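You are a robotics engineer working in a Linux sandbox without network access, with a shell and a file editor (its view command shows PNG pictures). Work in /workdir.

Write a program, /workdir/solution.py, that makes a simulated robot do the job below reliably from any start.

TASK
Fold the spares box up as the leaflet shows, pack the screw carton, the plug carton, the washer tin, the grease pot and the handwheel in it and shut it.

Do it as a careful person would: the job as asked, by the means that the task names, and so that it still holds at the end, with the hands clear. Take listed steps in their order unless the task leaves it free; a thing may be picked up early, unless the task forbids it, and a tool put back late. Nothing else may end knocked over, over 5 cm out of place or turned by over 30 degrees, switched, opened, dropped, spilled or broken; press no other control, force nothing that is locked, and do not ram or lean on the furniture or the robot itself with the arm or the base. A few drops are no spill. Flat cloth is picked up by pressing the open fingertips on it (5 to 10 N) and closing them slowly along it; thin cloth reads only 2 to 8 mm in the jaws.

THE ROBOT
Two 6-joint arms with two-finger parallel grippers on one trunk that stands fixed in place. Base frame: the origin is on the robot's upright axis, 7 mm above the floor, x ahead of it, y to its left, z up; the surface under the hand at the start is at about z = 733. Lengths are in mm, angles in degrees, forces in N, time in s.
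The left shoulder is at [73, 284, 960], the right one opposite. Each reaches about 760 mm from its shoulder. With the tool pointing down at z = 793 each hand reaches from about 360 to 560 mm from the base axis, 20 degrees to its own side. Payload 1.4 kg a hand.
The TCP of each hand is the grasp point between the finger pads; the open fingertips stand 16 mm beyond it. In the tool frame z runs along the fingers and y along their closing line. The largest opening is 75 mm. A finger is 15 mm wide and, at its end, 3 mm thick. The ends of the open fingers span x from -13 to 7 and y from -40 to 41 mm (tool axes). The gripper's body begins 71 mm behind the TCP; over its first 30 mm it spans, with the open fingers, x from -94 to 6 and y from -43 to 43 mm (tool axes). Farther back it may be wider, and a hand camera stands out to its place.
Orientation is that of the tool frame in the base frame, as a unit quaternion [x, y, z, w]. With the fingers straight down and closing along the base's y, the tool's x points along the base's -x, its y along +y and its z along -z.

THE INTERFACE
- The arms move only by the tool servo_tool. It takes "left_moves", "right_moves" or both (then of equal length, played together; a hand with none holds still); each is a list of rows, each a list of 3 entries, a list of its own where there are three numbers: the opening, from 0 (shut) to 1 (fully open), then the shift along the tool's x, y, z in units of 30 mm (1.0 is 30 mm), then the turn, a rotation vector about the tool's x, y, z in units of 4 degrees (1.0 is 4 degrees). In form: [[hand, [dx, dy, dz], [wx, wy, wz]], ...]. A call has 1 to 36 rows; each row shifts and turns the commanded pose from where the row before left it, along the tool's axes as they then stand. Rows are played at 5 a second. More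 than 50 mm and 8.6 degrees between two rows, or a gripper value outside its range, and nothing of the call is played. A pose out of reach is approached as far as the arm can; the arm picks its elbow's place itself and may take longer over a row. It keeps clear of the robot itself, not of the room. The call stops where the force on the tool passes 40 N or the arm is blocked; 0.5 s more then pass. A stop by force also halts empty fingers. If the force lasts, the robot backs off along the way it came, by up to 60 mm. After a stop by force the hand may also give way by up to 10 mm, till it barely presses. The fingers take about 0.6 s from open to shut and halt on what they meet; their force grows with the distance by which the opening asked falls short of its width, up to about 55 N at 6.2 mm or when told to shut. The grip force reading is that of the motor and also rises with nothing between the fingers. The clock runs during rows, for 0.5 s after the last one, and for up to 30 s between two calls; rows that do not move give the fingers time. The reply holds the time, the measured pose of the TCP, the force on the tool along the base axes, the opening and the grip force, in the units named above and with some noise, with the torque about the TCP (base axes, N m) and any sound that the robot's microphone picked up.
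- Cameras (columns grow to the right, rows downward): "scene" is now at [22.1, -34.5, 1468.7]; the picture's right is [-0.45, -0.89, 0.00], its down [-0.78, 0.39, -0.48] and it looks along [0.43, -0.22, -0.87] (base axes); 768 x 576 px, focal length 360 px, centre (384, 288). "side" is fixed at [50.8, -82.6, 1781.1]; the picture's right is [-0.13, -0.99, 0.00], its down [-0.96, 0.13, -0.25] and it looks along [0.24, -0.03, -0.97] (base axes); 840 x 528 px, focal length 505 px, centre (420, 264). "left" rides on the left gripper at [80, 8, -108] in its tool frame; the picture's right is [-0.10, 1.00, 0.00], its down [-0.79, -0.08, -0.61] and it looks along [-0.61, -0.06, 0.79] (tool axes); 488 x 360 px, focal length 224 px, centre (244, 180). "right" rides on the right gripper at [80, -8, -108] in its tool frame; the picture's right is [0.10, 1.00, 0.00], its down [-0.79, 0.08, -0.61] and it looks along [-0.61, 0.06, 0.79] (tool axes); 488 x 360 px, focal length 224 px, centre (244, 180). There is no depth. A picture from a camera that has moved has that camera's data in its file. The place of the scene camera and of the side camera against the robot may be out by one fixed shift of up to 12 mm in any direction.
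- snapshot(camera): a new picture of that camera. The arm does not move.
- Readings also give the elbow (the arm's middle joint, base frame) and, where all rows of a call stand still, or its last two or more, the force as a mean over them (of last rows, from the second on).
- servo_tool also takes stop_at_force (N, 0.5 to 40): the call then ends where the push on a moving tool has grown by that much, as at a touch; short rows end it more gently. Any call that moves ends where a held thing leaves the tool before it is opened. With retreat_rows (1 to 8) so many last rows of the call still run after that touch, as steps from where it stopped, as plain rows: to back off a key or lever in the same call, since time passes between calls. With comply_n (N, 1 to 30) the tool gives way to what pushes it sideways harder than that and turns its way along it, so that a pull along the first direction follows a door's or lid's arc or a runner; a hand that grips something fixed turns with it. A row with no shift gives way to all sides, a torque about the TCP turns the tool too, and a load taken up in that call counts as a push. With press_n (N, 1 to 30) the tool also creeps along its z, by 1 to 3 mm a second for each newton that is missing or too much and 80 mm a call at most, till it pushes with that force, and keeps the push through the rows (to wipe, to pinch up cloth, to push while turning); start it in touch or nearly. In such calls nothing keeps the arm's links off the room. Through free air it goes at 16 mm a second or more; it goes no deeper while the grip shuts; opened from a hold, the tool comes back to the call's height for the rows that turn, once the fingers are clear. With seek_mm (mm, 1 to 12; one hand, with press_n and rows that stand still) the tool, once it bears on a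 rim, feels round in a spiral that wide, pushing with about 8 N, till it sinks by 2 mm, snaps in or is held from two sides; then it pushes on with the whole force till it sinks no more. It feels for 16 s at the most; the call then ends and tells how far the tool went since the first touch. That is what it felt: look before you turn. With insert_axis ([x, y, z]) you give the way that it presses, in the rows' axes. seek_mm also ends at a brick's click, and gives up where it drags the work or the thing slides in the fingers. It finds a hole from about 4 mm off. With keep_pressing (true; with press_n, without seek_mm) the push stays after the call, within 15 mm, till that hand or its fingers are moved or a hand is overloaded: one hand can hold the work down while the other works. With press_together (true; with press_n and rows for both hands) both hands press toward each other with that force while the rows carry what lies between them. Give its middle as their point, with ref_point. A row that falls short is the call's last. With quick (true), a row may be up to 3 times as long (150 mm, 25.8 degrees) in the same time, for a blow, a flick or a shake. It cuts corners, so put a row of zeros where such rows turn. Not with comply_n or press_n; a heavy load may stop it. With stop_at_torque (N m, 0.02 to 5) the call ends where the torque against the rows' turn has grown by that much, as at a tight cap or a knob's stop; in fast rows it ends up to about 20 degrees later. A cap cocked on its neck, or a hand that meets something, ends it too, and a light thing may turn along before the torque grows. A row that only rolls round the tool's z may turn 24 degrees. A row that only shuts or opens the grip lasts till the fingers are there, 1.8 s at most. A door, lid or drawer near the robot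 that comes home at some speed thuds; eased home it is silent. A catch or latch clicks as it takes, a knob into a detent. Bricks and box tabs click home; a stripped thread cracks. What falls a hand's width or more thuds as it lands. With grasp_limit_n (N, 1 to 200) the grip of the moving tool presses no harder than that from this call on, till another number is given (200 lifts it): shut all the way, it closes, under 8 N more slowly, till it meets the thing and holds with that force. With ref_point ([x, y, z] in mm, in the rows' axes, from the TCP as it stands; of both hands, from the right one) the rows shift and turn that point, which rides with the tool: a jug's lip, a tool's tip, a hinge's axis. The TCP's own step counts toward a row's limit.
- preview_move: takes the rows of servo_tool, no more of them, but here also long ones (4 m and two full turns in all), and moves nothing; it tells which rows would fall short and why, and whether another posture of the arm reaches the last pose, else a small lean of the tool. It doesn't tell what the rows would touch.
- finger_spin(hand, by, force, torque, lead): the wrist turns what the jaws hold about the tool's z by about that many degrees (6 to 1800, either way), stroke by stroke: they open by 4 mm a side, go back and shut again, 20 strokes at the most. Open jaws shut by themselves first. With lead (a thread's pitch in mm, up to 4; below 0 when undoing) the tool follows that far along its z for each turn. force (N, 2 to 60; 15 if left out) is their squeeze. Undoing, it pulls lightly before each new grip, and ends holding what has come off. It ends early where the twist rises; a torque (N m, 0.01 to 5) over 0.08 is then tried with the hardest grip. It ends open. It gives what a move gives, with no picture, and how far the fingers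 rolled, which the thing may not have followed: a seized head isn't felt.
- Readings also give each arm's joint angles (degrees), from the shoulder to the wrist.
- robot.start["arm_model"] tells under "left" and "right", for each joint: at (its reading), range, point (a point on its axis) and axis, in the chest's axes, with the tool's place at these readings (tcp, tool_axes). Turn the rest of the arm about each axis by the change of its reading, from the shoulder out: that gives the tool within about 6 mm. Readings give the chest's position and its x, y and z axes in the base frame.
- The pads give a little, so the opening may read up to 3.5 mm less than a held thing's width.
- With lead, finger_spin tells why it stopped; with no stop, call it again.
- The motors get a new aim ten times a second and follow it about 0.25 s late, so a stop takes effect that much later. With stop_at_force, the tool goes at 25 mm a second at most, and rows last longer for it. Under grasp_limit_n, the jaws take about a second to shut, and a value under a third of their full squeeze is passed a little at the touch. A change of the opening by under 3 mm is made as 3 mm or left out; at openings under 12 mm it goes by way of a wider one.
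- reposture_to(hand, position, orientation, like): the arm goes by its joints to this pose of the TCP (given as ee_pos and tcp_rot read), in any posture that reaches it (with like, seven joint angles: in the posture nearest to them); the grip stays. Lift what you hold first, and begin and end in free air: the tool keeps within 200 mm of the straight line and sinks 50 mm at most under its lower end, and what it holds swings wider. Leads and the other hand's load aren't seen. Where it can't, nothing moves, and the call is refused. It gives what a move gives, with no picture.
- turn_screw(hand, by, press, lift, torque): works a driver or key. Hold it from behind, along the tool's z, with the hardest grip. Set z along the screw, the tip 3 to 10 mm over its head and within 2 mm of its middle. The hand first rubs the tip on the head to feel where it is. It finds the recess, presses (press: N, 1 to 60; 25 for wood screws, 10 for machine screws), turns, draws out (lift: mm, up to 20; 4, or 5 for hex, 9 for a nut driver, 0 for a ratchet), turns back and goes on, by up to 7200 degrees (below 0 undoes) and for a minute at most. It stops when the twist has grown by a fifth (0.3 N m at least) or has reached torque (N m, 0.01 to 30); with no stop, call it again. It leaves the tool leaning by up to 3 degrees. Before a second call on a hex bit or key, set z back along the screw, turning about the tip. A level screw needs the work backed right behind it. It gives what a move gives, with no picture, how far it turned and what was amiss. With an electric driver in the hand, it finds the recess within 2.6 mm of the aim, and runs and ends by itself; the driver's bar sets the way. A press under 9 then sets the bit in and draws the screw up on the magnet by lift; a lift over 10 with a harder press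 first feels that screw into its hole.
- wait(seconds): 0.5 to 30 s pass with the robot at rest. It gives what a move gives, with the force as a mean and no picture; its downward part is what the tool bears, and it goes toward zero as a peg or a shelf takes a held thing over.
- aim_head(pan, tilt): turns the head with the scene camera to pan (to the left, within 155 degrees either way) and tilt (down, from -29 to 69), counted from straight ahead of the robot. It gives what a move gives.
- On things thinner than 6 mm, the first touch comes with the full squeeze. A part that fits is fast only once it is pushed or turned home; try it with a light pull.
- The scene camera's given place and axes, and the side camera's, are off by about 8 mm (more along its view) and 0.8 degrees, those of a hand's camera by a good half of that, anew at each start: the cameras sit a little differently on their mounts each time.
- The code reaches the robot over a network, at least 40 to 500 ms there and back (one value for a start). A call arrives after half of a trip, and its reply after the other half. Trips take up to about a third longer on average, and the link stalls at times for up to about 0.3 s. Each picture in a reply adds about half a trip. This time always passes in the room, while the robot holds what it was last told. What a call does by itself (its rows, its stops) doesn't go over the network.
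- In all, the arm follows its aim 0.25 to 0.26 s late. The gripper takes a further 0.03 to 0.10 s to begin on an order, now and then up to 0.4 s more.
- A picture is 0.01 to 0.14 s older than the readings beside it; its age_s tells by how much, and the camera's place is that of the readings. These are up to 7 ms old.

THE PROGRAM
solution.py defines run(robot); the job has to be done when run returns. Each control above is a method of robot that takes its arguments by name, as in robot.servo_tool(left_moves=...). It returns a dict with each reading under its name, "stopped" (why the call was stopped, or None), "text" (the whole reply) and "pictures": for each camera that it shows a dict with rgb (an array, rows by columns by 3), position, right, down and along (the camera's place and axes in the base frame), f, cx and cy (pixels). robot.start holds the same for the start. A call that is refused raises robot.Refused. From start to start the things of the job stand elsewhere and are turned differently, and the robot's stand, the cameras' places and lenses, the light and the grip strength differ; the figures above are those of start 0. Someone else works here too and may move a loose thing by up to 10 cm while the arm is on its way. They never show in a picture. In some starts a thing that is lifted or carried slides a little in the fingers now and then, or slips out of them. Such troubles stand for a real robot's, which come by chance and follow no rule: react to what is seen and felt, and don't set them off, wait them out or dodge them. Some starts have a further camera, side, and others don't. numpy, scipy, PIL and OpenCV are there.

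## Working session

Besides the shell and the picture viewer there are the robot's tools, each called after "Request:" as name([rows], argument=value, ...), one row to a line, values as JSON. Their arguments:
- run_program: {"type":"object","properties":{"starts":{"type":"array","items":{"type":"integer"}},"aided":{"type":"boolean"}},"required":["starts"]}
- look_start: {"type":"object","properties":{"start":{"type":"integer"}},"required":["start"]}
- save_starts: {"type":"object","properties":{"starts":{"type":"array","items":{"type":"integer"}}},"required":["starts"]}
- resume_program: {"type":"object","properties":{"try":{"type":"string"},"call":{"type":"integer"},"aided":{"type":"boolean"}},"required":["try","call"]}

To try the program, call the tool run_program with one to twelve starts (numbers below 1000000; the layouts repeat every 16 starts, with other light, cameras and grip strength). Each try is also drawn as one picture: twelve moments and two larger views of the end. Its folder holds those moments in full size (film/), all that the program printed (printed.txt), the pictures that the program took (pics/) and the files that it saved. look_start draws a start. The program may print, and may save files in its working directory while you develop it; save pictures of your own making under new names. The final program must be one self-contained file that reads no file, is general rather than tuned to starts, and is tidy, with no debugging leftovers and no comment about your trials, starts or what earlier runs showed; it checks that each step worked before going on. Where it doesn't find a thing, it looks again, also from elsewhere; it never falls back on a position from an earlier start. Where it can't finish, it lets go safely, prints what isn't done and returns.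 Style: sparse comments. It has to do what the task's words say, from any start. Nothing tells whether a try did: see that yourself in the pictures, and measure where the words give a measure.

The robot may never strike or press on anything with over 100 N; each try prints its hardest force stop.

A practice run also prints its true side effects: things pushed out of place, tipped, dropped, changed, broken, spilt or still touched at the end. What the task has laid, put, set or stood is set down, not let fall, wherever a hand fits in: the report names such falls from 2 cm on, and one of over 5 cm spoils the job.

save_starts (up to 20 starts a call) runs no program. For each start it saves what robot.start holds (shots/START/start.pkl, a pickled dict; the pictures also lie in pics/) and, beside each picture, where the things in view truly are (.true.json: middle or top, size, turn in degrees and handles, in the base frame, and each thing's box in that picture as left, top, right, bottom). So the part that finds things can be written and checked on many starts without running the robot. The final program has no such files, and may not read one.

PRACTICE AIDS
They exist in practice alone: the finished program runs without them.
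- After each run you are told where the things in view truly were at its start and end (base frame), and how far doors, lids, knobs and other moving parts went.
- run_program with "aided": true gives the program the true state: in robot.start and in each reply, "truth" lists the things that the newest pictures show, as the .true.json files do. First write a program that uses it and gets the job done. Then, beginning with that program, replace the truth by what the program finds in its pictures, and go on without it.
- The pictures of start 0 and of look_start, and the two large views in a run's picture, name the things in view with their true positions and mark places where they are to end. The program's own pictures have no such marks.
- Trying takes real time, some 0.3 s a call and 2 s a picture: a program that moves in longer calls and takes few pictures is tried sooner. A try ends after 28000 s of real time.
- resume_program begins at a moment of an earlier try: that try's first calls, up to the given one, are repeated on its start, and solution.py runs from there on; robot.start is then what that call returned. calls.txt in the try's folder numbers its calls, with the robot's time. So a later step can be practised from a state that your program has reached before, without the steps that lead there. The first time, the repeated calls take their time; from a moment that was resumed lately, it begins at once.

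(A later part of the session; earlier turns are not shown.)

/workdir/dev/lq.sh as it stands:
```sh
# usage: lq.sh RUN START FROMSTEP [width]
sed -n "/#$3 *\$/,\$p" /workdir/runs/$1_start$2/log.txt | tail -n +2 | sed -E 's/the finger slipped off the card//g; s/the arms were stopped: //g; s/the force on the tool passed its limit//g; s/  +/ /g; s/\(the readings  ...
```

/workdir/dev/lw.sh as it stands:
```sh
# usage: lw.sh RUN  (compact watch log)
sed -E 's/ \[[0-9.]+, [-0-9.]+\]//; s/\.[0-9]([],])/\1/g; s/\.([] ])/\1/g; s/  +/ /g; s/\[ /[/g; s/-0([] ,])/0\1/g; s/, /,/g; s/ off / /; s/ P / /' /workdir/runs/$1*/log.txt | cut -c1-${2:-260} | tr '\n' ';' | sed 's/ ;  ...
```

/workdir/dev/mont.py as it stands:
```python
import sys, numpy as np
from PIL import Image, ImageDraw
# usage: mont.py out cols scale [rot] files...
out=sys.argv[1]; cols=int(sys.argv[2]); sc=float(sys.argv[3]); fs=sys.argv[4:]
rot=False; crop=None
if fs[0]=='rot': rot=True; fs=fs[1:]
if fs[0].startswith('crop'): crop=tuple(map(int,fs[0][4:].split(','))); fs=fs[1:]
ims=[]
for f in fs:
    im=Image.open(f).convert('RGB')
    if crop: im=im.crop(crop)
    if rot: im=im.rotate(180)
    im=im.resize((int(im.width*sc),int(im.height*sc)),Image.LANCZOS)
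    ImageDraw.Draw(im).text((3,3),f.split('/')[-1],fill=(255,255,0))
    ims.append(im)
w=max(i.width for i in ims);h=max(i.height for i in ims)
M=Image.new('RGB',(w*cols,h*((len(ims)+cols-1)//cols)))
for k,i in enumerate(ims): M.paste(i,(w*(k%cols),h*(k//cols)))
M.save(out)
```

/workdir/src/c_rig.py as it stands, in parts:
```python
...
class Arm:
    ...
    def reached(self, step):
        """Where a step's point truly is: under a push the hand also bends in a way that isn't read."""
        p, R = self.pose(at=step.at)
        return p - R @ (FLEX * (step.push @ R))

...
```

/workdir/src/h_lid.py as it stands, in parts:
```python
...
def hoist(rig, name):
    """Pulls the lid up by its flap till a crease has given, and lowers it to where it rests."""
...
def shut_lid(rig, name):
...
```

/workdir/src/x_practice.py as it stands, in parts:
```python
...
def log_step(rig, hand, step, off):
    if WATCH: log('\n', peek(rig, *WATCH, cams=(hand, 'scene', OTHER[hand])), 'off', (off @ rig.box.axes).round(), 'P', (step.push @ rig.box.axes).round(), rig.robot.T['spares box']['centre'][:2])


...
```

```bash
cd /workdir/src; cat mk.sh; cat > ../exp/e4.py <<'E'
def stepwise(rig):
    move = rig.move
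    def each(hand, steps, grip=None):
        for s in steps:
            move(hand, [s], grip)
            if len(steps) > 3: log_step(rig, hand, s, s.p - rig.arms[hand].reached(s))
    rig.move = each
def main(rig):
    global WATCH
    WATCH = ('back wall', 'lid', 'left back ear', 'right back ear', 'left side', 'right side')
    stepwise(rig)
    if 'start10' in WHICH: hoist(rig, 'back wall')
    else: shut_lid(rig, 'back wall')
E
sh mk.sh ../exp/e4.py 133_start10/1076 133_start7/1041; cat b_box.py | sed -n 1,60p
```

```text
# usage: mk.sh 'body of main' [RUN_startS/CALL ...]
cd /workdir/src; cat a_kin.py b_box.py c_rig.py d_see.py e_plan.py f_fold.py g_pack.py h_lid.py i_run.py x_practice.py > ../solution.py
if [ -f "$1" ]; then cat $1 >> ../solution.py; else printf '\n\ndef main(rig):\n    global LOUD, WATCH; %s\n' "$1" >> ../solution.py; fi
shift
python3 -c "
import sys,zlib,base64,glob,os
S=[]
for a in sys.argv[1:]:
    r,n=a.split('/'); f=glob.glob(f'/workdir/runs/{r}/{n}.pkl')[0]
    t=[float(l.split()[1]) for l in open(os.path.dirname(f)+'/calls.txt') if l.split()[0]==n][0]
    S.append((t,int(n),a,base64.b85encode(zlib.compress(open(f,'rb').read()))))
ts=sorted(s[0] for s in S); assert all(b-a>4 for a,b in zip(ts,ts[1:])),ts
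print('STATES =',S)" "$@" >> ../solution.py
python3 -m py_compile ../solution.py; rm -rf ../__pycache__

# ---------------------------------------------------------------- the box

CARD, FLUTE = 3.0, 7.7


def blank_panels():
    """For each panel: its parent, a point of its crease, the way out from the parent and its outline when flat."""
    def band(*right_half):
        half = np.reshape(right_half, (-1, 2))
        return np.vstack([half, half[::-1] * (-1, 1)])

    panels = {
        "base": (None, (0, 0), 0, band(101.5, -91.5, 101.5, 91.5)),
        "front wall": ("base", (0, -91.5), -90, band(101.5, -91.5, 101.5, -140.8)),
        "wall top": ("front wall", (0, -140.8), -90, band(97, -140.8, 97, -147.4)),
        "inner wall": ("wall top", (0, -147.4), -90, band(97, -147.4, 97, -192, 72, -192, 72, -195, 38, -195, 38, -192)),
        "back wall": ("base", (0, 91.5), 90, band(101.5, 91.5, 101.5, 140.5)),
        "lid": ("back wall", (0, 140.5), 90, band(96.5, 140.5, 96.5, 314.5)),
        "lid flap": ("lid", (0, 314.5), 90, band(92, 314.5, 80, 356.5)),
    }
    for name, s in (("left", -1), ("right", 1)):
        def mirrored(points, t=1):
            return [(s * x, t * y) for x, y in points]

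        panels[name + " side"] = ("base", (101.5 * s, 0), 90 - 90 * s, mirrored([(101.5, -88), (150.5, -88), (150.5, 88), (101.5, 88)]))
        panels[name + " lid wing"] = ("lid", (96.5 * s, 228), 90 - 90 * s, mirrored(
            [(96.5, 146), (111, 155), (123, 167), (132, 180.5), (138, 194), (138, 295.5), (96.5, 309.5)]))
        for end, t in (("front", -1), ("back", 1)):
            panels[f"{name} {end} ear"] = (name + " side", (126.5 * s, 88 * t), 90 * t, mirrored(
                [(104, 88), (148.6, 88), (148.6, 127), (139, 146), (104, 146)], t))
    return {name: (parent, np.array([*at, CARD / 2]), way, np.c_[outline, np.full(len(outline), CARD / 2)])
            for name, (parent, at, way, outline) in panels.items()}


PANELS = blank_panels()
SIDES = ("right side", "left side")
EARS = ("left front ear", "right front ear", "left back ear", "right back ear")
WINGS = ("right lid wing", "left lid wing")


def borne_by(names):
    """These panels and all that hang on them."""
    names = set(names)
    for name, (parent, *_) in PANELS.items():
        if parent in names:
            names.add(name)
    return names


class Box:
    """The place of the box and the angles of its creases. Its x points to the right side, its y to the back."""

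    def __init__(self, centre, yaw, angles=None):
        self.centre, self.yaw, self.axes = np.array(centre, float), yaw, rot(Z, yaw)
        self.angles, self.poses = dict(angles or dict.fromkeys(PANELS, 0.0)), {"base": (self.centre, self.axes)}

    def moved(self, centre, yaw):
        return Box(centre, yaw, self.angles)
```

Request:
resume_program(try="133_start10", call=1076, aided=true)

```text
start 10: the program ran to its end; ended at 2323 s after 67 calls; force stops 0; side effects: none; picture: runs/134_start10/film.png
truly, at the start (base frame, mm): spares box middle [298.0, 169.0, 737.0], turned 45.0 degrees; screw carton middle [661.0, -117.0, 746.0], turned 13.0 degrees; spares box inside top [297.0, 170.0, 738.0], turned 45.0 degrees; plug carton middle [618.0, 126.0, 746.0], turned -63.0 degrees; washer tin middle [535.0, -16.0, 745.0], turned 118.0 degrees; grease pot middle [585.0, -165.0, 747.0], turned -120.0 degrees; handwheel middle [470.0, -129.0, 747.0], turned 168.0 degrees; spares box front wall middle [381.0, 87.0, 737.0], turned to -0.0 degrees (shut 90.0, open 0.0); spares box wall top middle [400.0, 67.0, 737.0], turned to -0.0 degrees (shut 90.0, open 0.0); spares box left side middle [209.0, 79.0, 737.0], turned to 0.0 degrees (shut 90.0, open 0.0); spares box left front ear middle [293.0, -4.0, 737.0], turned to -0.0 degrees (shut 90.0, open 0.0); spares box inner wall middle [420.0, 48.0, 737.0], turned to 0.0 degrees (shut 90.0, open 0.0); spares box right side middle [386.0, 258.0, 737.0], turned to 0.0 degrees (shut 90.0, open 0.0); spares box right front ear middle [470.0, 176.0, 737.0], turned to -0.0 degrees (shut 90.0, open 0.0); spares box back wall middle [215.0, 250.0, 737.0], turned to -0.0 degrees (shut 90.0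, open 0.0); leaflet middle [403.0, 371.0, 883.0], turned -44.0 degrees
truly, at the end (base frame, mm): spares box middle [447.0, -6.0, 737.0], turned 34.0 degrees; screw carton middle [426.0, -57.0, 749.0], turned 35.0 degrees; spares box inside top [446.0, -5.0, 738.0], turned 34.0 degrees; plug carton middle [496.0, -10.0, 749.0], turned -118.0 degrees; washer tin middle [468.0, 53.0, 748.0], turned -115.0 degrees; grease pot middle [374.0, -10.0, 750.0], turned -26.0 degrees; handwheel middle [414.0, 42.0, 750.0], turned 132.0 degrees; spares box left side middle [363.0, -63.0, 762.0], turned to 89.0 degrees (shut 90.0, open 0.0); spares box wall top middle [497.0, -79.0, 786.0], turned to 80.8 degrees (shut 90.0, open 0.0); spares box inner wall middle [494.0, -76.0, 763.0], turned to 98.2 degrees (shut 90.0, open 0.0); spares box left back ear middle [334.0, 28.0, 762.0], turned to 82.7 degrees (shut 90.0, open 0.0); spares box front wall middle [498.0, -82.0, 762.0], turned to 89.5 degrees (shut 90.0, open 0.0); spares box left front ear middle [436.0, -120.0, 762.0], turned to 89.6 degrees (shut 90.0, open 0.0); spares box back wall middle [383.0, 90.0, 744.0], turned to 16.8 degrees (shut 90.0, open 0.0); spares box lid flap middle [293.0, 223.0, 871.0], turned to 64.6 degrees (shut 90.0, open 0.0); spares box right side middle [532.0, 51.0, 762.0], turned to 88.6 degrees (shut 90.0, open 0.0)
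truly, parts that move: spares box front wall turns from 90 (shut) to 0 (open) degrees: -0 at the start, -1.6 to 90.6 on the way, 89.5 at the end; spares box wall top turns from 90 (shut) to 0 (open) degrees: -0 at the start, -0.2 to 98.3 on the way, 80.8 at the end; spares box left side turns from 90 (shut) to 0 (open) degrees: 0 at the start, 0 to 156 on the way, 89 at the end; spares box left front ear turns from 90 (shut) to 0 (open) degrees: -0 at the start, -59.5 to 157.1 on the way, 89.6 at the end; spares box inner wall turns from 90 (shut) to 0 (open) degrees: 0 at the start, 0 to 110.3 on the way, 98.2 at the end; spares box right side turns from 90 (shut) to 0 (open) degrees: 0 at the start, 0 to 150.9 on the way, 88.6 at the end; spares box right front ear turns from 90 (shut) to 0 (open) degrees: -0 at the start, -42.6 to 154.8 on the way, 89.9 at the end; spares box back wall turns from 90 (shut) to 0 (open) degrees: -0 at the start, -0.2 to 47 on the way, 16.8 at the end
```

Request:
resume_program(try="133_start7", call=1041, aided=true)

```text
start 7: the program ran to its end; ended at 2124 s after 87 calls; force stops 0; side effects: spares lid is still touched; spares flap is still touched; picture: runs/135_start7/film.png
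truly, at the start (base frame, mm): spares box middle [331.0, 212.0, 738.0], turned 42.0 degrees; screw carton middle [481.0, -110.0, 748.0], turned 104.0 degrees; spares box inside top [330.0, 214.0, 740.0], turned 42.0 degrees; plug carton middle [554.0, -15.0, 748.0], turned 109.0 degrees; washer tin middle [599.0, 65.0, 747.0], turned 40.0 degrees; grease pot middle [653.0, -22.0, 749.0], turned -37.0 degrees; handwheel middle [611.0, -132.0, 749.0], turned 81.0 degrees; spares box back wall middle [253.0, 298.0, 738.0], turned to -0.0 degrees (shut 90.0, open 0.0); spares box front wall middle [410.0, 126.0, 738.0], turned to -0.0 degrees (shut 90.0, open 0.0); spares box left front ear middle [317.0, 41.0, 738.0], turned to -0.0 degrees (shut 90.0, open 0.0); spares box right side middle [425.0, 297.0, 738.0], turned to 0.0 degrees (shut 90.0, open 0.0); spares box left side middle [238.0, 127.0, 738.0], turned to 0.0 degrees (shut 90.0, open 0.0); leaflet middle [434.0, 435.0, 884.0], turned -44.0 degrees; spares box wall top middle [429.0, 106.0, 738.0], turned to -0.0 degrees (shut 90.0, open 0.0); spares box right back ear middle [346.0, 383.0, 738.0], turned to 0.0 degrees (shut 90.0, open 0.0); spares box right front ear middle [504.0, 210.0, 738.0], turned to -0.0 degrees (shut 90.0, open 0.0)
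truly, at the end (base frame, mm): spares box middle [531.0, -127.0, 738.0], turned 52.0 degrees; screw carton middle [567.0, -119.0, 751.0], turned 20.0 degrees; spares box inside top [529.0, -126.0, 740.0], turned 52.0 degrees; plug carton middle [504.0, -167.0, 751.0], turned 72.0 degrees; washer tin middle [532.0, -55.0, 750.0], turned 92.0 degrees; grease pot middle [447.0, -136.0, 752.0], turned 6.0 degrees; handwheel middle [476.0, -86.0, 752.0], turned 127.0 degrees; spares box lid flap middle [492.0, -96.0, 924.0], turned to 64.4 degrees (shut 90.0, open 0.0); spares box back wall middle [441.0, -57.0, 750.0], turned to 28.8 degrees (shut 90.0, open 0.0); spares box lid middle [450.0, -64.0, 842.0], turned to 83.2 degrees (shut 90.0, open 0.0); spares box left back ear middle [418.0, -134.0, 764.0], turned to 97.5 degrees (shut 90.0, open 0.0); spares box right back ear middle [510.0, -16.0, 764.0], turned to 97.6 degrees (shut 90.0, open 0.0); spares box left lid wing middle [406.0, -151.0, 838.0], turned to 93.5 degrees (shut 90.0, open 0.0); spares box right lid wing middle [524.0, 0.0, 838.0], turned to 94.0 degrees (shut 90.0, open 0.0); spares box left side middle [468.0, -207.0, 763.0], turned to 88.6 degrees (shut 90.0, open 0.0); spares box right side middle [594.0, -46.0, 763.0], turned to 88.6 degrees (shut 90.0, open 0.0)
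truly, parts that move: spares box back wall turns from 90 (shut) to 0 (open) degrees: -0 at the start, -0.2 to 34.5 on the way, 28.8 at the end; spares box front wall turns from 90 (shut) to 0 (open) degrees: -0 at the start, -2 to 90.5 on the way, 89.5 at the end; spares box left front ear turns from 90 (shut) to 0 (open) degrees: -0 at the start, -42.5 to 156.1 on the way, 89.6 at the end; spares box right side turns from 90 (shut) to 0 (open) degrees: 0 at the start, 0 to 145.9 on the way, 88.6 at the end; spares box left side turns from 90 (shut) to 0 (open) degrees: 0 at the start, 0 to 151.3 on the way, 88.6 at the end; spares box wall top turns from 90 (shut) to 0 (open) degrees: -0 at the start, -0.1 to 97.2 on the way, 79.4 at the end; spares box right back ear turns from 90 (shut) to 0 (open) degrees: 0 at the start, -26.1 to 156.2 on the way, 97.6 at the end; spares box right front ear turns from 90 (shut) to 0 (open) degrees: -0 at the start, -26.2 to 151.8 on the way, 89.9 at the end
ERR Failed('the lid does not come down') ['shut_lid:2021']
```

```bash
cd /workdir; sh dev/lw.sh 134; sh dev/lw.sh 135; ls runs/135_start7/pics | tail -12
```

```text
plan-21 l (-40,-1,-30) 0,10;[4,None,82,77,89,88] [-1 -1 2] [0 0 0];[4,16,82,None,89,88] [0 -2 4] [0 0 0];[5,15,82,None,89,88] [0 -1 5] [0 0 0];[10,None,82,77,89,88] [1 2 3] [0 0 0];[16,None,82,77,89,88] [1 2 4] [0 0 0];[19,None,82,78,89,88] [1 1 8] [0 1 1];[22,None,82,79,89,88] [0 1 11] [0 2 2];[28,None,83,81,89,88] [2 -1 13] [0 2 4];[47,None,85,85,89,88] [1 -2 8] [0 2 5];[47,None,85,85,89,88] [1 -2 8] [0 2 5];[20,23,82,None,89,88] [1 0 2] [0 0 0];[16,None,82,77,89,88] [1 0 3] [0 0 0];[16,None,82,77,89,88] [-1 -1 2] [0 0 0] ;
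place -150->-17 500,-100,52;[12,None,81,None,88,None] [-1 0 -2] [0 0 0];[12,None,81,None,89,None] [-1 -1 0] [0 0 0];[12,None,81,None,89,None] [-1 -1 0] [0 0 0];[12,None,81,None,89,None] [-1 -1 0] [0 0 0];[12,None,81,None,89,None] [0 0 0] [0 0 0];[12,None,81,78,89,None] [-2 -2 0] [0 0 0];[12,None,81,78,89,None] [-1 -2 0] [0 0 0];[12,None,81,78,89,None] [-1 -2 0] [0 0 0];[12,None,81,78,89,None] [1 -2 -1] [0 0 0] slid r 2 2 plan-16 r (0,-1,-20) 0,139;[12,13,81,78,None,88] [-2 1 -1] [0 0 0];[9,11,81,78,None,88] [-3 1 -4] [0 0 0];[9,11,81,78,None,88] [-1 -4 1] [0 0 0];[18,17,81,78,None,88] [0 -4 -1] [0 0 0];[21,30,81,78,None,88] [0 -3 1] [0 0 0];[24,41,81,80,88,None] [2 -4 4] [0 0 0];[28,37,81,81,None,88] [1 -4 -1] [0 0 0];[34,43,83,83,None,88] [1 -9 -8] [0 0 0];[29,65,82,82,88,88] [3 -6 -11] [0 0 0] lag [-13 6 14];[28,83,97,97,88,88] [2 5 -7] [0 0 0] <err@1128> ERR Failed('the lid does not come down') ['shut_lid:2021'] ;
1187_left.json
1187_left.png
1189_right.json
1189_right.png
1190_scene.json
1190_scene.png
1191_left.json
1191_left.png
1193_right.json
1193_right.png
1197_right.json
1197_right.png
```

```bash
cd /workdir; ls runs/135_start7/film; python3 dev/mont.py v/a.png 2 1 runs/135_start7/pics/1190_scene.png runs/135_start7/pics/1191_left.png
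```

```text
00_0s.png
01_118s.png
02_234s.png
03_560s.png
04_966s.png
05_1492s.png
06_2043s.png
07_2072s.png
08_2083s.png
09_2098s.png
10_2104s.png
11_2124s.png
```

View /workdir/v/a.png

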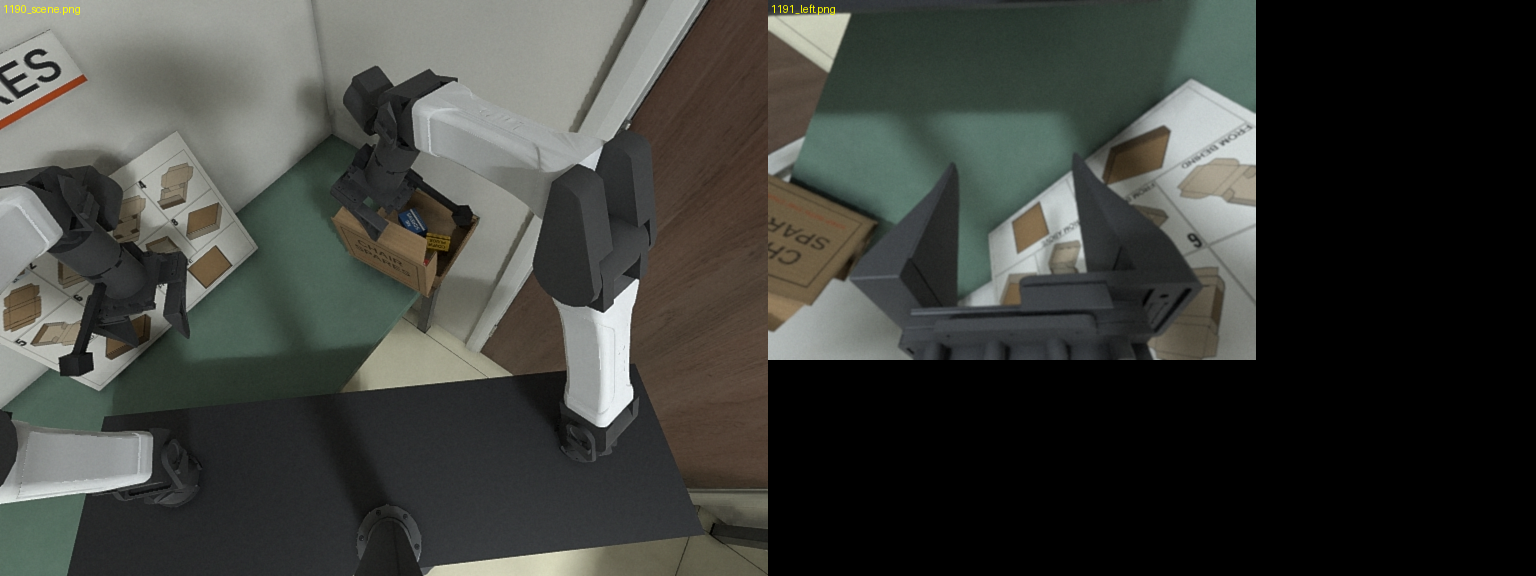

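```bash
cd /workdir/src; cat e_plan.py g_pack.py; sed -n 60,102p b_box.py
```

```text
# ---------------------------------------------------------------- setting the box where the hands can work on it

ALL_CARD = ("bench", *PANELS)


class Hinge:
    """A crease, and steps for an open hand that reaches across it. A positive roll turns it the way the card folds.

    The way is the hand's place along the crease, which way round it is and how it leans along the crease."""

    def __init__(self, box, name, way=(0, 1, 0)):
        self.origin, self.axes = box.crease(name)
        self.along, self.flip, self.pitch = way

    def out(self, angle):
        return self.axes @ rot(Y, -angle)[:, 0]

    def point(self, angle, radius):
        return self.origin + self.axes[:, 1] * self.along + self.out(angle) * radius - self.out(angle + 90) * CARD / 2

    def polar(self, p):
        x, _, z = (p - self.origin) @ self.axes
        radius = np.hypot(x, z)
        return wrap(np.degrees(np.arctan2(z, x) + CARD / 2 / radius) - 90) + 90, radius

    def step(self, p, roll, width, finger=1, depth=0.0, **more):
        """The pad of the outer (1) or the inner (-1) finger at p, so far from its end."""
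        R = self.axes @ rot(Y, -roll) @ rot(X, self.pitch) @ leaning(90 * self.flip)
        up = R.T @ self.out(roll + 90)
        across = finger * np.sign(R[:, 1] @ self.out(roll)) * width / 2
        return Step(p, R, width, TIP + (-5 * np.clip(10 * up[0], -1, 1), across, 0) + depth * up, **more)


def each_way(steps, alongs, pitches=range(-30, 31, 10), **more):
    """Options for both hands, from a function that gives the key steps for a way of reaching across a crease."""
    ways = {way: steps(way) for way in product(alongs, (1, -1), pitches)}
    return [Option(hand, own, abs(way[0]) / 40 + (way[2] / 11) ** 2, way, **more) for way, own in ways.items() for hand in HANDS]


def lowest(R):
    """The point of the shut fingertips that touches a level surface first."""
    return TIP - np.clip(10 * R[2], -1, 1) * (5, 2, 0)


def pinch(box, name, way, angle=None, radius=22):
    """The fingers shut on a standing panel."""
    hinge, angle = Hinge(box, name, way), angle or box.angles[name]
    return hinge.step(hinge.point(angle, radius) + hinge.out(angle + 90) * CARD / 2, angle - 90, 0, speed=35)


def presses(box, spots, force, against=0 * Z):
    """The ways to hold the card down with shut fingers, and what they may touch."""
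    options, attitudes = [], [(0, 0), *product(range(0, 360, 45), (17, 34))]
    for yaw, (toward, lean) in product(range(0, 360, 45), attitudes):
        R = leaning(yaw, toward, lean)
        for spot in spots:
            down = Step(box.at(*spot, CARD), R, 0, lowest(R), speed=30)
            steps = [down.shifted(-70 * R[:, 2]), down, down.but(push=against - force * Z), down.but(push=-force * Z)]
            options += [Option(hand, steps, lean / 8) for hand in HANDS]
    return options, ["bench"] + [name for name in PANELS if box.pose(name)[1][2, 2] > 0.98]


def clamps(box, ys, force=7):
    """The ways to hold the box by one of its standing sides."""
    def steps(name, way):
        shut = pinch(box, name, way)
        return [shut.shifted(55 * Z, width=30), shut.but(width=30, hold=3), shut, shut.but(hold=6), shut.but(push=-force * Z)]

    return [option for name, s in zip(SIDES, (1, -1)) if box.angles[name] > 70
            for option in each_way(partial(steps, name), [s * y for y in ys], range(-30, 31, 15))], ALL_CARD


def drags(box):
    """The ways to set the open fingertips on the base."""
    options = []
    for x, y, yaw, pitch in product((-40, 20), (-40, 40), range(0, 360, 30), (-20, 0, 20)):
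        down = Step(box.at(x, y, CARD), box.axes @ leaning(yaw) @ rot(Y, pitch), OPEN, TIP - 5 * np.sign(pitch) * X, speed=30)
        options += [Option(hand, [down.shifted(70 * Z), down, down, down.but(push=-9 * Z)], abs(pitch) / 5) for hand in HANDS]
    return options, ("bench", "base")


def approach(rig, hand, steps):
    if not rig.hold:
        rig.make_way(hand, steps)
    rig.travel(hand, steps[0])
    if rig.eyes.track([hand]) > 9:
        raise Failed("the box has moved")


@contextmanager
def holding(rig, hold):
    approach(rig, hold.hand, hold.steps)
    rig.move(hold.hand, [hold.steps[1], *hold.steps[3:]], 30)
    rig.hold = hold
    yield
    rig.hold = None
    rig.move(hold.hand, hold.steps[1::-1])


@contextmanager
def working(rig, ways, sweeps=()):
    """Gets one hand to hold the box and the other to where its work begins; gives that hand and its way."""
    work, hold = arrange(rig, ways, sweeps)
    with holding(rig, hold):
        approach(rig, work.hand, work.steps)
        yield work.hand, work.way
        rig.make_way(hold.hand, hold.steps)


def between(box, goal, share):
    return box.moved(box.centre + share * (goal.centre - box.centre), box.yaw + share * (goal.yaw - box.yaw))


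def haul(rig, goal):
    """The best grip for sliding the box toward a goal, and how far that gets it. Only a grip on a side can turn it."""
    box, shifted = rig.box, goal.moved(goal.centre, rig.box.yaw)
    grips = [(*clamps(box, (-50, 0, 50), 0), goal)]
    if not rig.packed and box.distance(shifted) > 12:
        grips.append((*drags(box), shifted))
    for share, (options, touching, end) in product((1, 0.75, 0.5, 0.3), grips):
        merits = dict.fromkeys(options, 0)
        for part in (0, 0.5, 1):
            merits = {option: merits[option] + option.merit for option in rig.rate(merits, touching, between(box, end, part * share))}
        if merits:
            return max(merits, key=merits.get), between(box, end, share)
    return None, box


def slide(rig, goal):
    for _ in range(5):
        box, (grip, stop) = rig.box, haul(rig, goal)
        if not grip:
            return
        turn, held = stop.axes @ box.axes.T, grip.steps[-1]
        *off, there = (step.but(p=stop.centre + turn @ (step.p - box.centre), R=turn @ step.R) for step in (*grip.steps[:2], held))
        push = held.push + (0.5 - 0.45 * held.push[2]) * unit(there.p - held.p)
        steps = [*grip.steps, held.but(push=push), there.but(push=push, hold=1), there, *off[::-1]]
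        approach(rig, grip.hand, steps)
        rig.move(grip.hand, steps[1:], 25)
        rig.box = stop
        rig.park(grip.hand)
        rig.eyes.track(shift=15, turn=8)
        log('slid', grip.hand[0], round(rig.box.distance(stop)), round(rig.box.distance(goal)))
        if rig.box.distance(goal) < 14:
            return


def clearance(box, poses, things):
    """How far the box stays from these things in each pose, given as x, y, z and yaw."""
    points = (rim(box)[0][::3] - box.centre) @ box.axes
    return block_gaps(poses[:, None, :3] + points @ rot(Z, -poses[:, 3]), 0, things).min(1)


def roomy(rig, poses, sweeps, gap):
    """The poses in which the box can go through these sets of angles."""
    for angles in sweeps:
        poses = poses[clearance(rig.box.folded(angles), poses, rig.walls + TRUNK) > gap]
    return poses


def places(rig, sweeps):
    """The poses on the bench to which the box can be slid in a straight line, and how many spares are in the way."""
    box, here = rig.box, np.r_[rig.box.centre, rig.box.yaw]
    turns, pitch = (range(-50, 51, 10), 20) if max(map(box.angles.get, SIDES)) > 70 else ([0], 10)
    goals = np.array([(x, y, here[2], here[3] + turn) for x, y, turn in product(range(240, 600, pitch), range(-340, 220, pitch), turns)])
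    goals = goals[(rig.inland(goals[:, :3]) > 80) & (rig.inland(goals[:, :3] + 110 * rot(Z, goals[:, 3])[..., 1]) > 25)]
    goals = roomy(rig, goals, [{}, *sweeps], 12)
    least, shares = min(clearance(box, here[None], rig.walls + TRUNK)[0] - 1, 10), np.linspace(0.1, 1, 10)
    for share in shares:
        goals = goals[clearance(box, here + share * (goals - here), rig.walls + TRUNK) > least]
    blocked = np.zeros(len(goals))
    for spare in rig.spares.values():
        gaps = leeway(box, here + shares[:, None, None] * (goals - here), spare.foot).min(0)
        blocked += (gaps < spare.radius + 8) * (1 + 4 * spare.tries)
    return goals, blocked


def leeway(box, poses, points):
    """How far points of the bench are from the box in these poses."""
    local = np.einsum("...i,...ij", points - poses[..., :3], rot(Z, poses[..., 3]))
    return block_gaps(local, 0, box.moved(0 * Z, 0).blocks())


def best_place(rig, goals, blocked, worth):
    """Tries the goals, each time the one that may be the best for all that is known."""
    points, bounds, found = goals * (1, 1, 0, 2.5), np.zeros(len(goals)), [(-np.inf, 0)]
    fares = np.linalg.norm(points - np.r_[rig.box.centre[:2], 0, 2.5 * rig.box.yaw], axis=1) / 30 + 24 * blocked ** 0.7
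    while len(found) <= min(len(goals), np.interp(max(found)[0], (-160, -90, -45, -25), (600, 150, 40, 10))):
        k = np.argmax(bounds - fares)
        found.append((worth(rig.box.moved(goals[k, :3], goals[k, 3])) - fares[k], k))
        bounds = np.minimum(bounds, found[-1][0] + fares[k] + 1.5 * np.linalg.norm(points - points[k], axis=1))
        bounds[k] = -np.inf
    value, k = max(found)
    return (rig.box.moved(goals[k, :3], goals[k, 3]), value) if len(goals) and value + fares[k] > -100 else (None, -np.inf)


def best_ways(rig, box, works, holds=None):
    """The best options for working and for holding, were the box to lie like this one, and their merit."""
    def rated(options, touching=ALL_CARD, angles=()):
        return rig.rate(options, touching, box.folded(dict(angles)))

    works = rated(*works)
    if not works:
        return None, None, -150
    work, hold, value = rig.pair(works, rated(*holds)) if holds else (works[0], None, 2 * works[0].merit)
    return work, hold, max(value, works[0].merit - 100)


def arrange(rig, ways, sweeps=()):
    """Slides the box, if need be, to where one of the ways can be carried out with room to spare, and returns the best."""
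    enough = -45
    for _ in range(4):
        box, options = rig.box, ways(rig.box)
        free = len(roomy(rig, np.array([[*box.centre, box.yaw]]), sweeps, 2))
        work, hold, value = best_ways(rig, box, *options) if free else (None, None, -np.inf)
        if value < enough:
            rig.eyes.count_spares()
            goal, promise = best_place(rig, *places(rig, sweeps), lambda there: best_ways(rig, there, *options)[2])
            log_place(value, goal, promise)
        if work and (value >= enough or value > promise - 5):
            log_plan(rig, work, hold, value)
            return work, hold
        if not goal:
            break
        clear_way(rig, goal)
        slide(rig, goal)
        enough = min(enough, promise - 15)
    raise Failed("the hands cannot get at the box")


# ---------------------------------------------------------------- packing

CARTON_SLOTS = [(-41, -28), (41, -28)]
ROUND_SLOTS = [(-55, 38), (0, 58), (55, 38)]


def grasps(rig, name, pitches, skews, rolls=(0,), shifts=(0,)):
    """The ways to set the open fingers round a spare, each with the yaw and the width that it then has in them."""
    spare, options = rig.spares[name], []
    ways = product(range(0, 360, 15), (0,), (0,)) if spare.round else product(range(0, 360, 90), skews, shifts)
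    for (side, skew, shift), pitch, roll in product(ways, pitches, rolls):
        length, width = np.roll(spare.size[:2], side // 90)
        width, height = spare.hub or (width, 0)
        R, steep = rot(Z, spare.yaw + side + skew) @ rot(X, roll) @ DOWN @ rot(Y, -pitch), max(pitch - 31, 0)
        fits = min(width + abs(skew) * 0.6, np.hypot(length, width)) < 68 and width * abs(R[2, 1]) < 9
        if fits and abs(shift) <= max(length / 2 - 10 - abs(skew) * width / 100, 0):
            p = spare.foot + shift * heading(spare.yaw + side) + max(height + abs(R[2, 1]) * width / 2, 3 * (pitch - 52)) * Z
            down = Step(p, R, min(1.35 * width + 11 + abs(skew) / 2, OPEN), lowest(R), speed=45)
            over = down.but(p=p + 60 * Z - R[:, 2] * (16 + steep * np.array([6, 6, 1])), R=R @ rot(Y, steep))
            cost = (pitch / 18) ** 2 + (roll / 5) ** 2 + (abs(skew) + abs(shift)) / 2 + width / 3
            options += [Option(hand, [over, down], cost, (spare.yaw + skew, width)) for hand in HANDS]
    return rig.rate(options, ("bench", "walls", "base", name))


def transfers(rig, name, goals):
    """The ways to lift a spare to one of these places, the best first."""
    spare, options = rig.spares[name], []
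    for grasp, goal, turn in product(grasps(rig, name, (-12, 0, 12, 22, 31), (-12, 0, 12))[:60], goals, range(0, 360, 30)):
        (over, down), (yaw, width) = grasp.steps, grasp.way
        there = down.shifted(goal - spare.foot, R=rot(Z, rig.box.yaw + turn - yaw) @ down.R, width=width + 14)
        askew = 0 if spare.round else 10 * abs(heading(turn)[1])
        options.append(Option(grasp.hand, [over, there.shifted(72 * Z), there], askew - grasp.merit, down))
    return [option for option in rig.rate(options, ("bench", "base", name)) if option.merit > -65]


def stretch(p):
    return np.hypot(p[..., 0] - 60, np.abs(p[..., 1]) - 300)


def draws(rig, name):
    """The ways to slide a spare nearer to the robot and away from what is round it, the best first."""
    spare = rig.spares[name]
    things = rig.walls + rig.box.blocks(["base"]) + [other.block() for other in rig.spares.values() if other is not spare]
    goals = np.array([spare.foot + far * heading(way) for far in (40, 80, 120) for way in range(0, 360, 15)])
    gaps = block_gaps(np.linspace(spare.foot, goals, 9) + 10 * Z, spare.size[0] / 2, things)
    clear = (gaps.min(0) >= np.minimum(gaps[0], 12)) & (rig.inland(goals) > 70)
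    costs = np.maximum(stretch(goals), 450) / 4 - block_gaps(goals, 90, rig.walls) / 4 - np.minimum(gaps[-1], 40) / 2
    options, pinches = [], grasps(rig, name, (0, 20, 32, 41, 47, 52, 56), range(-48, 49, 12), (-22, -11, 0, 11, 22), (-16, -8, 0, 8, 16))
    for grasp, k in product(pinches[:30], np.flatnonzero(clear)):
        over, down = grasp.steps
        there = down.but(p=down.p + goals[k] - spare.foot)
        options.append(Option(grasp.hand, [over, there.but(p=there.p + 60 * Z), there], costs[k] - grasp.merit, down))
    return rig.rate(options, ("bench", "walls", "base", name))


def shift(rig, name, plan, lifted):
    """Returns whether the spare stayed in the fingers all the way."""
    arm, spare, (over, above, there), down = rig.arms[plan.hand], rig.spares[name], plan.steps, plan.way
    rig.move(arm.name, [down])
    down = down.but(push=np.clip(0.15 * (down.p - arm.reached(down)), -2, 2) - 2 * Z)
    rig.move(arm.name, [down, down.but(width=0, hold=7)], 30 if spare.hub else 14)
    log_grasp(rig, arm, down)
    try:
        for step in [over, above.but(speed=110)] * lifted + [there.but(push=-1.5 * Z * lifted, hold=1)]:
            if arm.opening > 10:
                rig.move(arm.name, [step.but(width=0)])
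    except Failed:
        rig.move(arm.name, [step.but(width=0) for step in [above, over, down] * lifted])
        raise
    held, (p, R) = arm.opening > 10, arm.pose(arm.aim, down.at)
    rig.move(arm.name, [there.but(p=p, R=R, hold=4), there.but(p=p + max(above.p[2] - p[2], 0) * Z, R=R)])
    spare.foot = spare.foot + held * (there.p - down.p)
    return held


def deliver(rig, name, goals):
    """Gets a spare to one of these places, sliding it nearer first if it can't be lifted from where it is."""
    eyes, spare, seen_by = rig.eyes, rig.spares[name], None
    for _ in range(24):
        lifts, before = transfers(rig, name, goals), spare.foot
        plan = max(lifts or draws(rig, name), key=lambda option: option.merit + 12 * (option.hand == seen_by), default=None)
        if not plan:
            break
        rig.make_way(plan.hand, plan.steps)
        rig.travel(plan.hand, plan.steps[0])
        if not seen_by:
            if eyes.spot(name, eyes.glance(plan.hand), 260) and np.linalg.norm(spare.foot - before) < 25:
                seen_by = plan.hand
            else:
                log('unseen')
                eyes.search(name)
            log(f'look{plan.hand[0]}', round(np.linalg.norm(spare.foot - before)))
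            continue
        eyes.confirm()
        seen_by, held = None, shift(rig, name, plan, bool(lifts))
        if not (held and eyes.spot(name, eyes.glance(plan.hand), 60)):
            log('unseen')
            eyes.search(name)
        log('held' if held else 'LOST', 'lift' if lifts else 'draw', np.linalg.norm(goals - spare.foot, axis=1).min().round())
        if held and np.linalg.norm(goals - spare.foot, axis=1).min() < 11:
            return
    raise Failed(f"the {name} could not be moved")


def clear_way(rig, goal):
    """Sets the spares aside that would be in the way of the box."""
    poses = np.linspace([*rig.box.centre, rig.box.yaw], [*goal.centre, goal.yaw], 11)[1:]
    spots = np.array([(x, y, goal.centre[2]) for x, y in product(range(250, 650, 15), range(-520, 150, 15))])
    spots = spots[(rig.inland(spots) > 50) & (stretch(spots) < 570)]
    for name, spare in rig.spares.items():
        if leeway(rig.box, poses, spare.foot).min() < spare.radius + 8 and spare.tries < 2:
            others = [other.block() for other in rig.spares.values() if other is not spare]
            gaps = [leeway(rig.box, poses[:, None], spots).min(0) - spare.radius, 2 * block_gaps(spots, spare.radius + 18, others),
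                    block_gaps(spots, 70, rig.walls)]
            log('aside', name)
            spare.tries += 1
            deliver(rig, name, spots[np.argsort(np.abs(stretch(spots) - 400) / 20 - np.min(gaps, 0))[:30:3]])
            spare.tries = 0


def stow(rig):
    """From now on the spares go where the box goes."""
    box = rig.box
    rig.packed = [((middle - box.centre) @ box.axes, box.axes.T @ axes, half) for middle, axes, half in map(Spare.block, rig.spares.values())]
    rig.spares.clear()


def pack_all(rig):
    def ways(box):
        turns = [box.axes @ leaning(yaw) @ rot(Y, -pitch) for yaw, pitch in product((0, 180), (0, 15))]
        return [([Option(hand, [Step(box.at(*slot, 15), R, 50) for slot in CARTON_SLOTS + ROUND_SLOTS], 10) for R in turns], ALL_CARD)]

    def free(slot):
        return all(np.linalg.norm(spare.foot - slot) > 30 for spare in rig.spares.values())

    hand = HANDS[int(sum(spare.foot[1] for spare in rig.spares.values()) < 0)]
    log_start(rig, 'pack')
    arrange(rig, ways)
    for _ in range(12):
        outside = [name for name, spare in rig.spares.items() if not rig.box.holds(spare.foot)]
        if not outside:
            return stow(rig)
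        name = min(outside, key=lambda name: (rig.spares[name].tries, stretch(rig.spares[name].foot)))
        slots = [rig.box.at(*slot, CARD) for slot in (ROUND_SLOTS if rig.spares[name].round else CARTON_SLOTS)]
        rig.spares[name].tries += 1
        log('|', name)
        try:
            deliver(rig, name, list(filter(free, slots)) or slots)
        except Failed as failure:
            log('FAILED', failure)
            rig.let_go()
            rig.eyes.track()
            rig.eyes.search(name)
    raise Failed("not packed: " + ", ".join(outside))

    def folded(self, angles):
        return Box(self.centre, self.yaw, {**self.angles, **angles})

    def at(self, x, y, z):
        return self.centre + self.axes @ (x, y, z)

    def distance(self, other):
        return np.linalg.norm(np.r_[(other.centre - self.centre)[:2], 2.5 * (other.yaw - self.yaw)])

    def holds(self, p):
        return np.abs((p - self.centre) @ self.axes[:, :2]).max() < 95

    def pose(self, name):
        """Shift and turn that take a panel from the flat drawing to where it is."""
        if name not in self.poses:
            parent, pivot, way, _ = PANELS[name]
            o, M = self.pose(parent)
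            turn = rot(heading(way - 90), self.angles[name])
            self.poses[name] = o + M @ (pivot - turn @ pivot), M @ turn
        return self.poses[name]

    def crease(self, name):
        """A crease's middle and axes: x out of the parent panel, y along the crease, z to the inside of the box."""
        parent, pivot, way, _ = PANELS[name]
        o, M = self.pose(parent)
        return o + M @ pivot, M @ rot(Z, way)

    def outline(self, name):
        o, M = self.pose(name)
        return o + PANELS[name][3] @ M.T

    def blocks(self, without=()):
        return [block(*self.pose(name), flat.min(0) - Z * CARD / 2, flat.max(0) + Z * CARD / 2)
                for name, (_, _, _, flat) in PANELS.items() if name not in without]

    def hides(self, eye, points):
        hidden = np.zeros(len(points), bool)
        for middle, axes, half in self.blocks():
            a, b = (eye - middle) @ axes, (points - middle) @ axes
            crossing = a + (b - a) * a[2] / (a[2] - b[:, 2:] + 1e-9)
            hidden |= (a[2] * b[:, 2] < 0) & (np.abs(b[:, 2]) > 0.5) & (np.abs(crossing) < half).all(1)
        return hidden
```

```bash
cd /workdir; echo "== 3"; sh dev/lq.sh 133 3 0 260; echo "== 8"; sh dev/lq.sh 133 8 0 500; echo "== 6";  sh dev/lq.sh 133 6 5 220;  echo "== 14";  sh dev/lq.sh 133 14 5 330 | head -4
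```

```text
== 3
<rs@50> plan-44 l (50, -1, -9) -60,0 peak49,1N peak145,10N g -0/-11/-10,-11/-10/-10,84/84/85 peak147,10N g -0/-14/-14,-13/-13/-13,87/86/87 peak159,11N g -0/-38/-38,-39/-38/-38,94/93/93 g -39/-38/-39,-39/-38/-38,94/92/93 => [ 3 -2] 0 rs94/93 
<ls@147> place -103->-39 340,160,47 slid l 5 5 plan-34 r (50, 1, -20) 60,0 [182 STOP stopped in row 2 (right hand): the arm was blocked; the commanded pose] [] FAILED stopped in row 2 (right hand): the arm was blocked; the commanded pose is now the measured on
<ls@198> plan-42 r (50, 1, -30) 60,-50 slip 0 [ 91.1 -2 -111.3] FAILED g 0/-1/-1,0/2/2,0/2/2 => [ 2 -2] 0 ls0/2 
<ls@235> place -49->-54 340,180,48 plan-49 r (50, 1, -20) 60,-50 slip 0 [ 65.7 -1.8 -92.9] FAILED g 0/-1/-1,0/2/0,-0/1/0 => [ 3 -1] 0 ls-0/0 
<ls@279> place -61->-71 340,80,58 plan-61 r (50, 1, -20) 60,0 slip 0 [ 69 -3.4 -101.4] FAILED g 0/-1/-0,0/-1/-1,0/2/1 => [ 3 -1] 0 ls0/1 
<ls@323> place -71->-77 360,80,58 plan-71 r (50, 1, -30) 60,-50 slip 1 [ 71.7 -3.6 -101.4] FAILED g 0/-2/-1,0/-0/-1,0/2/2 => [ 4 -2] 0 ls0/2 
<ls@367> place -81->-81 360,80,58 plan-81 r (50, 1, -20) 60,0 slip 0 [ 78.8 -3.5 -93.4] FAILED g 1/-1/0,0/-2/-2,0/2/1 => [ 4 -1] 0 ls0/1 
<ls@406> place -89->-84 360,140,58 aside screw carton lookr 1 held lift 7.0 slid l 3 3 plan-59 r (0, -1, 20) 60,-0 slip 0 [ 97.2 9.1 -94.3] FAILED g 1/0/0,0/3/3,1/3/3 => [ 3 -1] 0 ls1/3 <err@465> ERR Failed('the left side could not be folded: ') ['job:2179', '

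== 8
<ls@49> place -inf->-72 370,20,49 aside screw carton lookr 1 [60 STOP stopped in row 9 (right hand): the held thing left the tool; the comma] unseen Dr LOST lift 103.0 lookr 1 held lift 3.0 aside washer tin Dl lookl 2 held lift 6.0 aside grease pot lookr 1 held lift 1.0 slid l 47 47 slid l 10 18 plan-12 r (50, 1, -9) 60,-50 peak46,-0N peak149,8N g 0/-12/-11,-11/12/12,84/84/84 peak152,9N g 0/-4/-4,-16/2/2,88/86/86 peak161,8N g 0/1/1,-31/3/3,92/92/92 g -32/-29/-29,-31/-35/-35,92/90/91 UNSURE 151 [

== 6
<wt@398> place -150->-95 320,80,41 aside screw carton lookr 0 held lift 8.0 LOST 0 0.366 slid l 170 170 LOST 0 0.304 slid r 163 163 LOST 0 0.246 slid l 146 146 slid r 11 11 plan-52 r (-20, 1, 9) 25,50 peak82,-1N g 24/19/
<wt@495> plan-37 r (20, 1, 10) -25,50 plan-4 l (0, -1, -10) plan-6 l (0, 1, 0) plan-38 r (20, 1, 10) 25,50 [537 STOP stopped in row 1 (right hand): the held thing left the tool; the comma] 15.8 16.1 16.7 17.7 18.8 19.2 2
<wt@574> plan-31 r (20, 1, 0) 25,50 plan-4 l (0, -1, -10) plan-9 l (0, 1, 0) plan-30 r (20, 1, 0) 25,50 48.8 49.0 49.2 49.6 48.6 48.8 49.2 49.6 48.8 48.8 49.2 49.6 48.6 48.8 49.2 49.4 g 52/49/48,29/88/88,74/14/14 => [-1 
<wt@650> plan-35 r (20, 1, 10) 25,50 plan-6 l (0, -1, -10) plan-12 r (50, -1, -10) plan-36 r (20, 1, 10) 25,50 45.0 45.2 45.8 46.4 45.0 45.2 45.6 45.2 42.9 43.1 43.9 44.5 42.6 42.8 43.3 44.3 g 52/48/48,31/93/93,74/14/14 
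<wt@740> plan-28 r (20, 1, 0) 25,50 plan-5 l (0, -1, -10) plan-13 l (0, 1, 0) plan-29 r (20, 1, 0) 25,50 39.3 39.5 40.1 40.7 38.4 38.4 39.0 39.3 43.7 43.9 44.3 44.8 43.3 43.5 44.1 44.5 g 52/45/46,27/99/99,76/9/9 => [-2 2
<wt@822> plan-29 r (20, 1, 0) 25,50 plan-4 l (0, -1, -10) plan-11 l (0, 1, 0) plan-32 r (20, 1, 0) 25,50 44.5 44.8 45.2 45.4 44.3 44.5 44.8 44.8 43.3 43.5 44.1 44.5 42.9 43.1 43.5 44.1 g 52/49/48,28/89/89,76/14/14 => [-1
<wt@901> plan-27 r (20, 1, 0) 25,50 plan-5 l (0, -1, -10) plan-12 r (50, -1, -10) plan-28 r (20, 1, 0) 25,50 44.8 45.0 45.4 46.0 44.6 44.8 45.4 45.6 44.6 44.8 45.4 45.8 44.6 44.8 45.2 45.6 g 52/45/46,27/99/99,76/9/8 => [
<wt@986> plan-28 r (20, 1, 0) 25,50 plan-4 l (0, -1, -10) plan-11 l (0, 1, 0) plan-29 r (20, 1, 0) 25,50 44.6 44.8 45.2 45.4 44.1 44.5 44.8 45.0 43.9 44.1 44.6 44.3 41.8 42.2 42.6 42.6 g 52/48/49,29/57/57,76/57/57 => [-2

== 14
<wt@445> place -150->-40 320,60,30 slid l 6 6 plan-37 r (-20, 1, 9) 25,50 peak80,-0N g 23/25/25,54/45/45,1/9/9 => [-1 -3] -1 wt54/45 iw1/9 ls85/91 rs81/87 rfe78/88 #6 
<wt@496> plan-22 r (20, 1, 0) 25,50 plan-4 l (0, -1, -10) plan-5 l (0, 1, 0) plan-22 r (20, 1, 10) 25,50 FAILED something is in the fingers' way g 23/24/25,64/57/56,1/10/10 => [-1 -2] -1 wt64/56 iw1/10 rfe78/88 
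<wt@556> plan-19 r (20, 1, 10) 25,50 plan-4 l (0, -1, -10) plan-5 l (0, 1, 0) plan-19 r (20, 1, 10) 25,50 0.0 0.0 0.0 0.0 0.0 0.0 0.0 0.0 0.0 0.0 0.0 0.0 0.0 0.0 0.0 0.0 g 14/15/15,82/74/73,1/12/11 => [-1 -3] 0 wt82/73 iw1/11 lfe82/90 rfe75/90 
<wt@654> plan-18 r (20, 1, 10) 25,50 plan-4 l (0, -1, -10) plan-5 r (0, 1, 0) plan-18 r (20, 1, 10) 25,50 0.0 0.0 0.0 0.0 0.0 0.0 0.0 0.0 0.0 0.0 0.0 0.0 0.0 0.0 0.0 0.0 g 14/6/9,90/89/89,1/7/7 => [-2 -2] 0 fw14/9 wt90/89 iw1/7 lfe81/90 rs84/90 rfe78/90 
```

```bash
cd /workdir; sh dev/lq.sh 133 3 0 600 | sed -n 2p | cut -c250-; sed -n '176,183p;224,229p' runs/133_start3/calls.txt | cut -c1-200; cat > dev/pic.py <<'E'
# usage: pic.py RUN_startS FROM TO  -> picture files of the snapshots between these calls
import sys,glob
r='/workdir/runs/'+sys.argv[1]
calls=[int(l.split()[0]) for l in open(r+'/calls.txt') if 'snapshot' in l]
pics=sorted(glob.glob(r+'/pics/*.png'),key=lambda f:int(f.split('/')[-1].split('_')[0]))
pics=pics[len(pics)-len(calls):] if len(pics)>=len(calls) else pics; calls=calls[len(calls)-len(pics):]
print(*[p for c,p in zip(calls,pics) if int(sys.argv[2])<=c<=int(sys.argv[3])])
E
python3 dev/pic.py 133_start3 198 235; python3 dev/mont.py v/a.png 3 1 $(python3 dev/pic.py 133_start3 198 235 | tr ' ' '\n' | grep -v scene | head -3)
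```

```text
measured one Dr Dl g 0/-3/-2,0/-3/-3,1/3/3 => [ 2 -1] 0 ls1/3 lbe0/-3 
176 318.6 s servo_tool
177 319.9 s servo_tool
178 320.8 s servo_tool
179 321.7 s servo_tool
180 322.6 s servo_tool
181 323.5 s servo_tool
182 325.1 s servo_tool
183 329.1 s servo_tool
224 413.6 s servo_tool
225 416.6 s servo_tool
226 417.8 s wait
227 417.9 s snapshot
228 422.8 s servo_tool
229 424.0 s wait
/workdir/runs/133_start3/pics/231_scene.png /workdir/runs/133_start3/pics/233_left.png /workdir/runs/133_start3/pics/237_scene.png /workdir/runs/133_start3/pics/239_right.png /workdir/runs/133_start3/pics/258_scene.png /workdir/runs/133_start3/pics/261_left.png /workdir/runs/133_start3/pics/265_right.png
```

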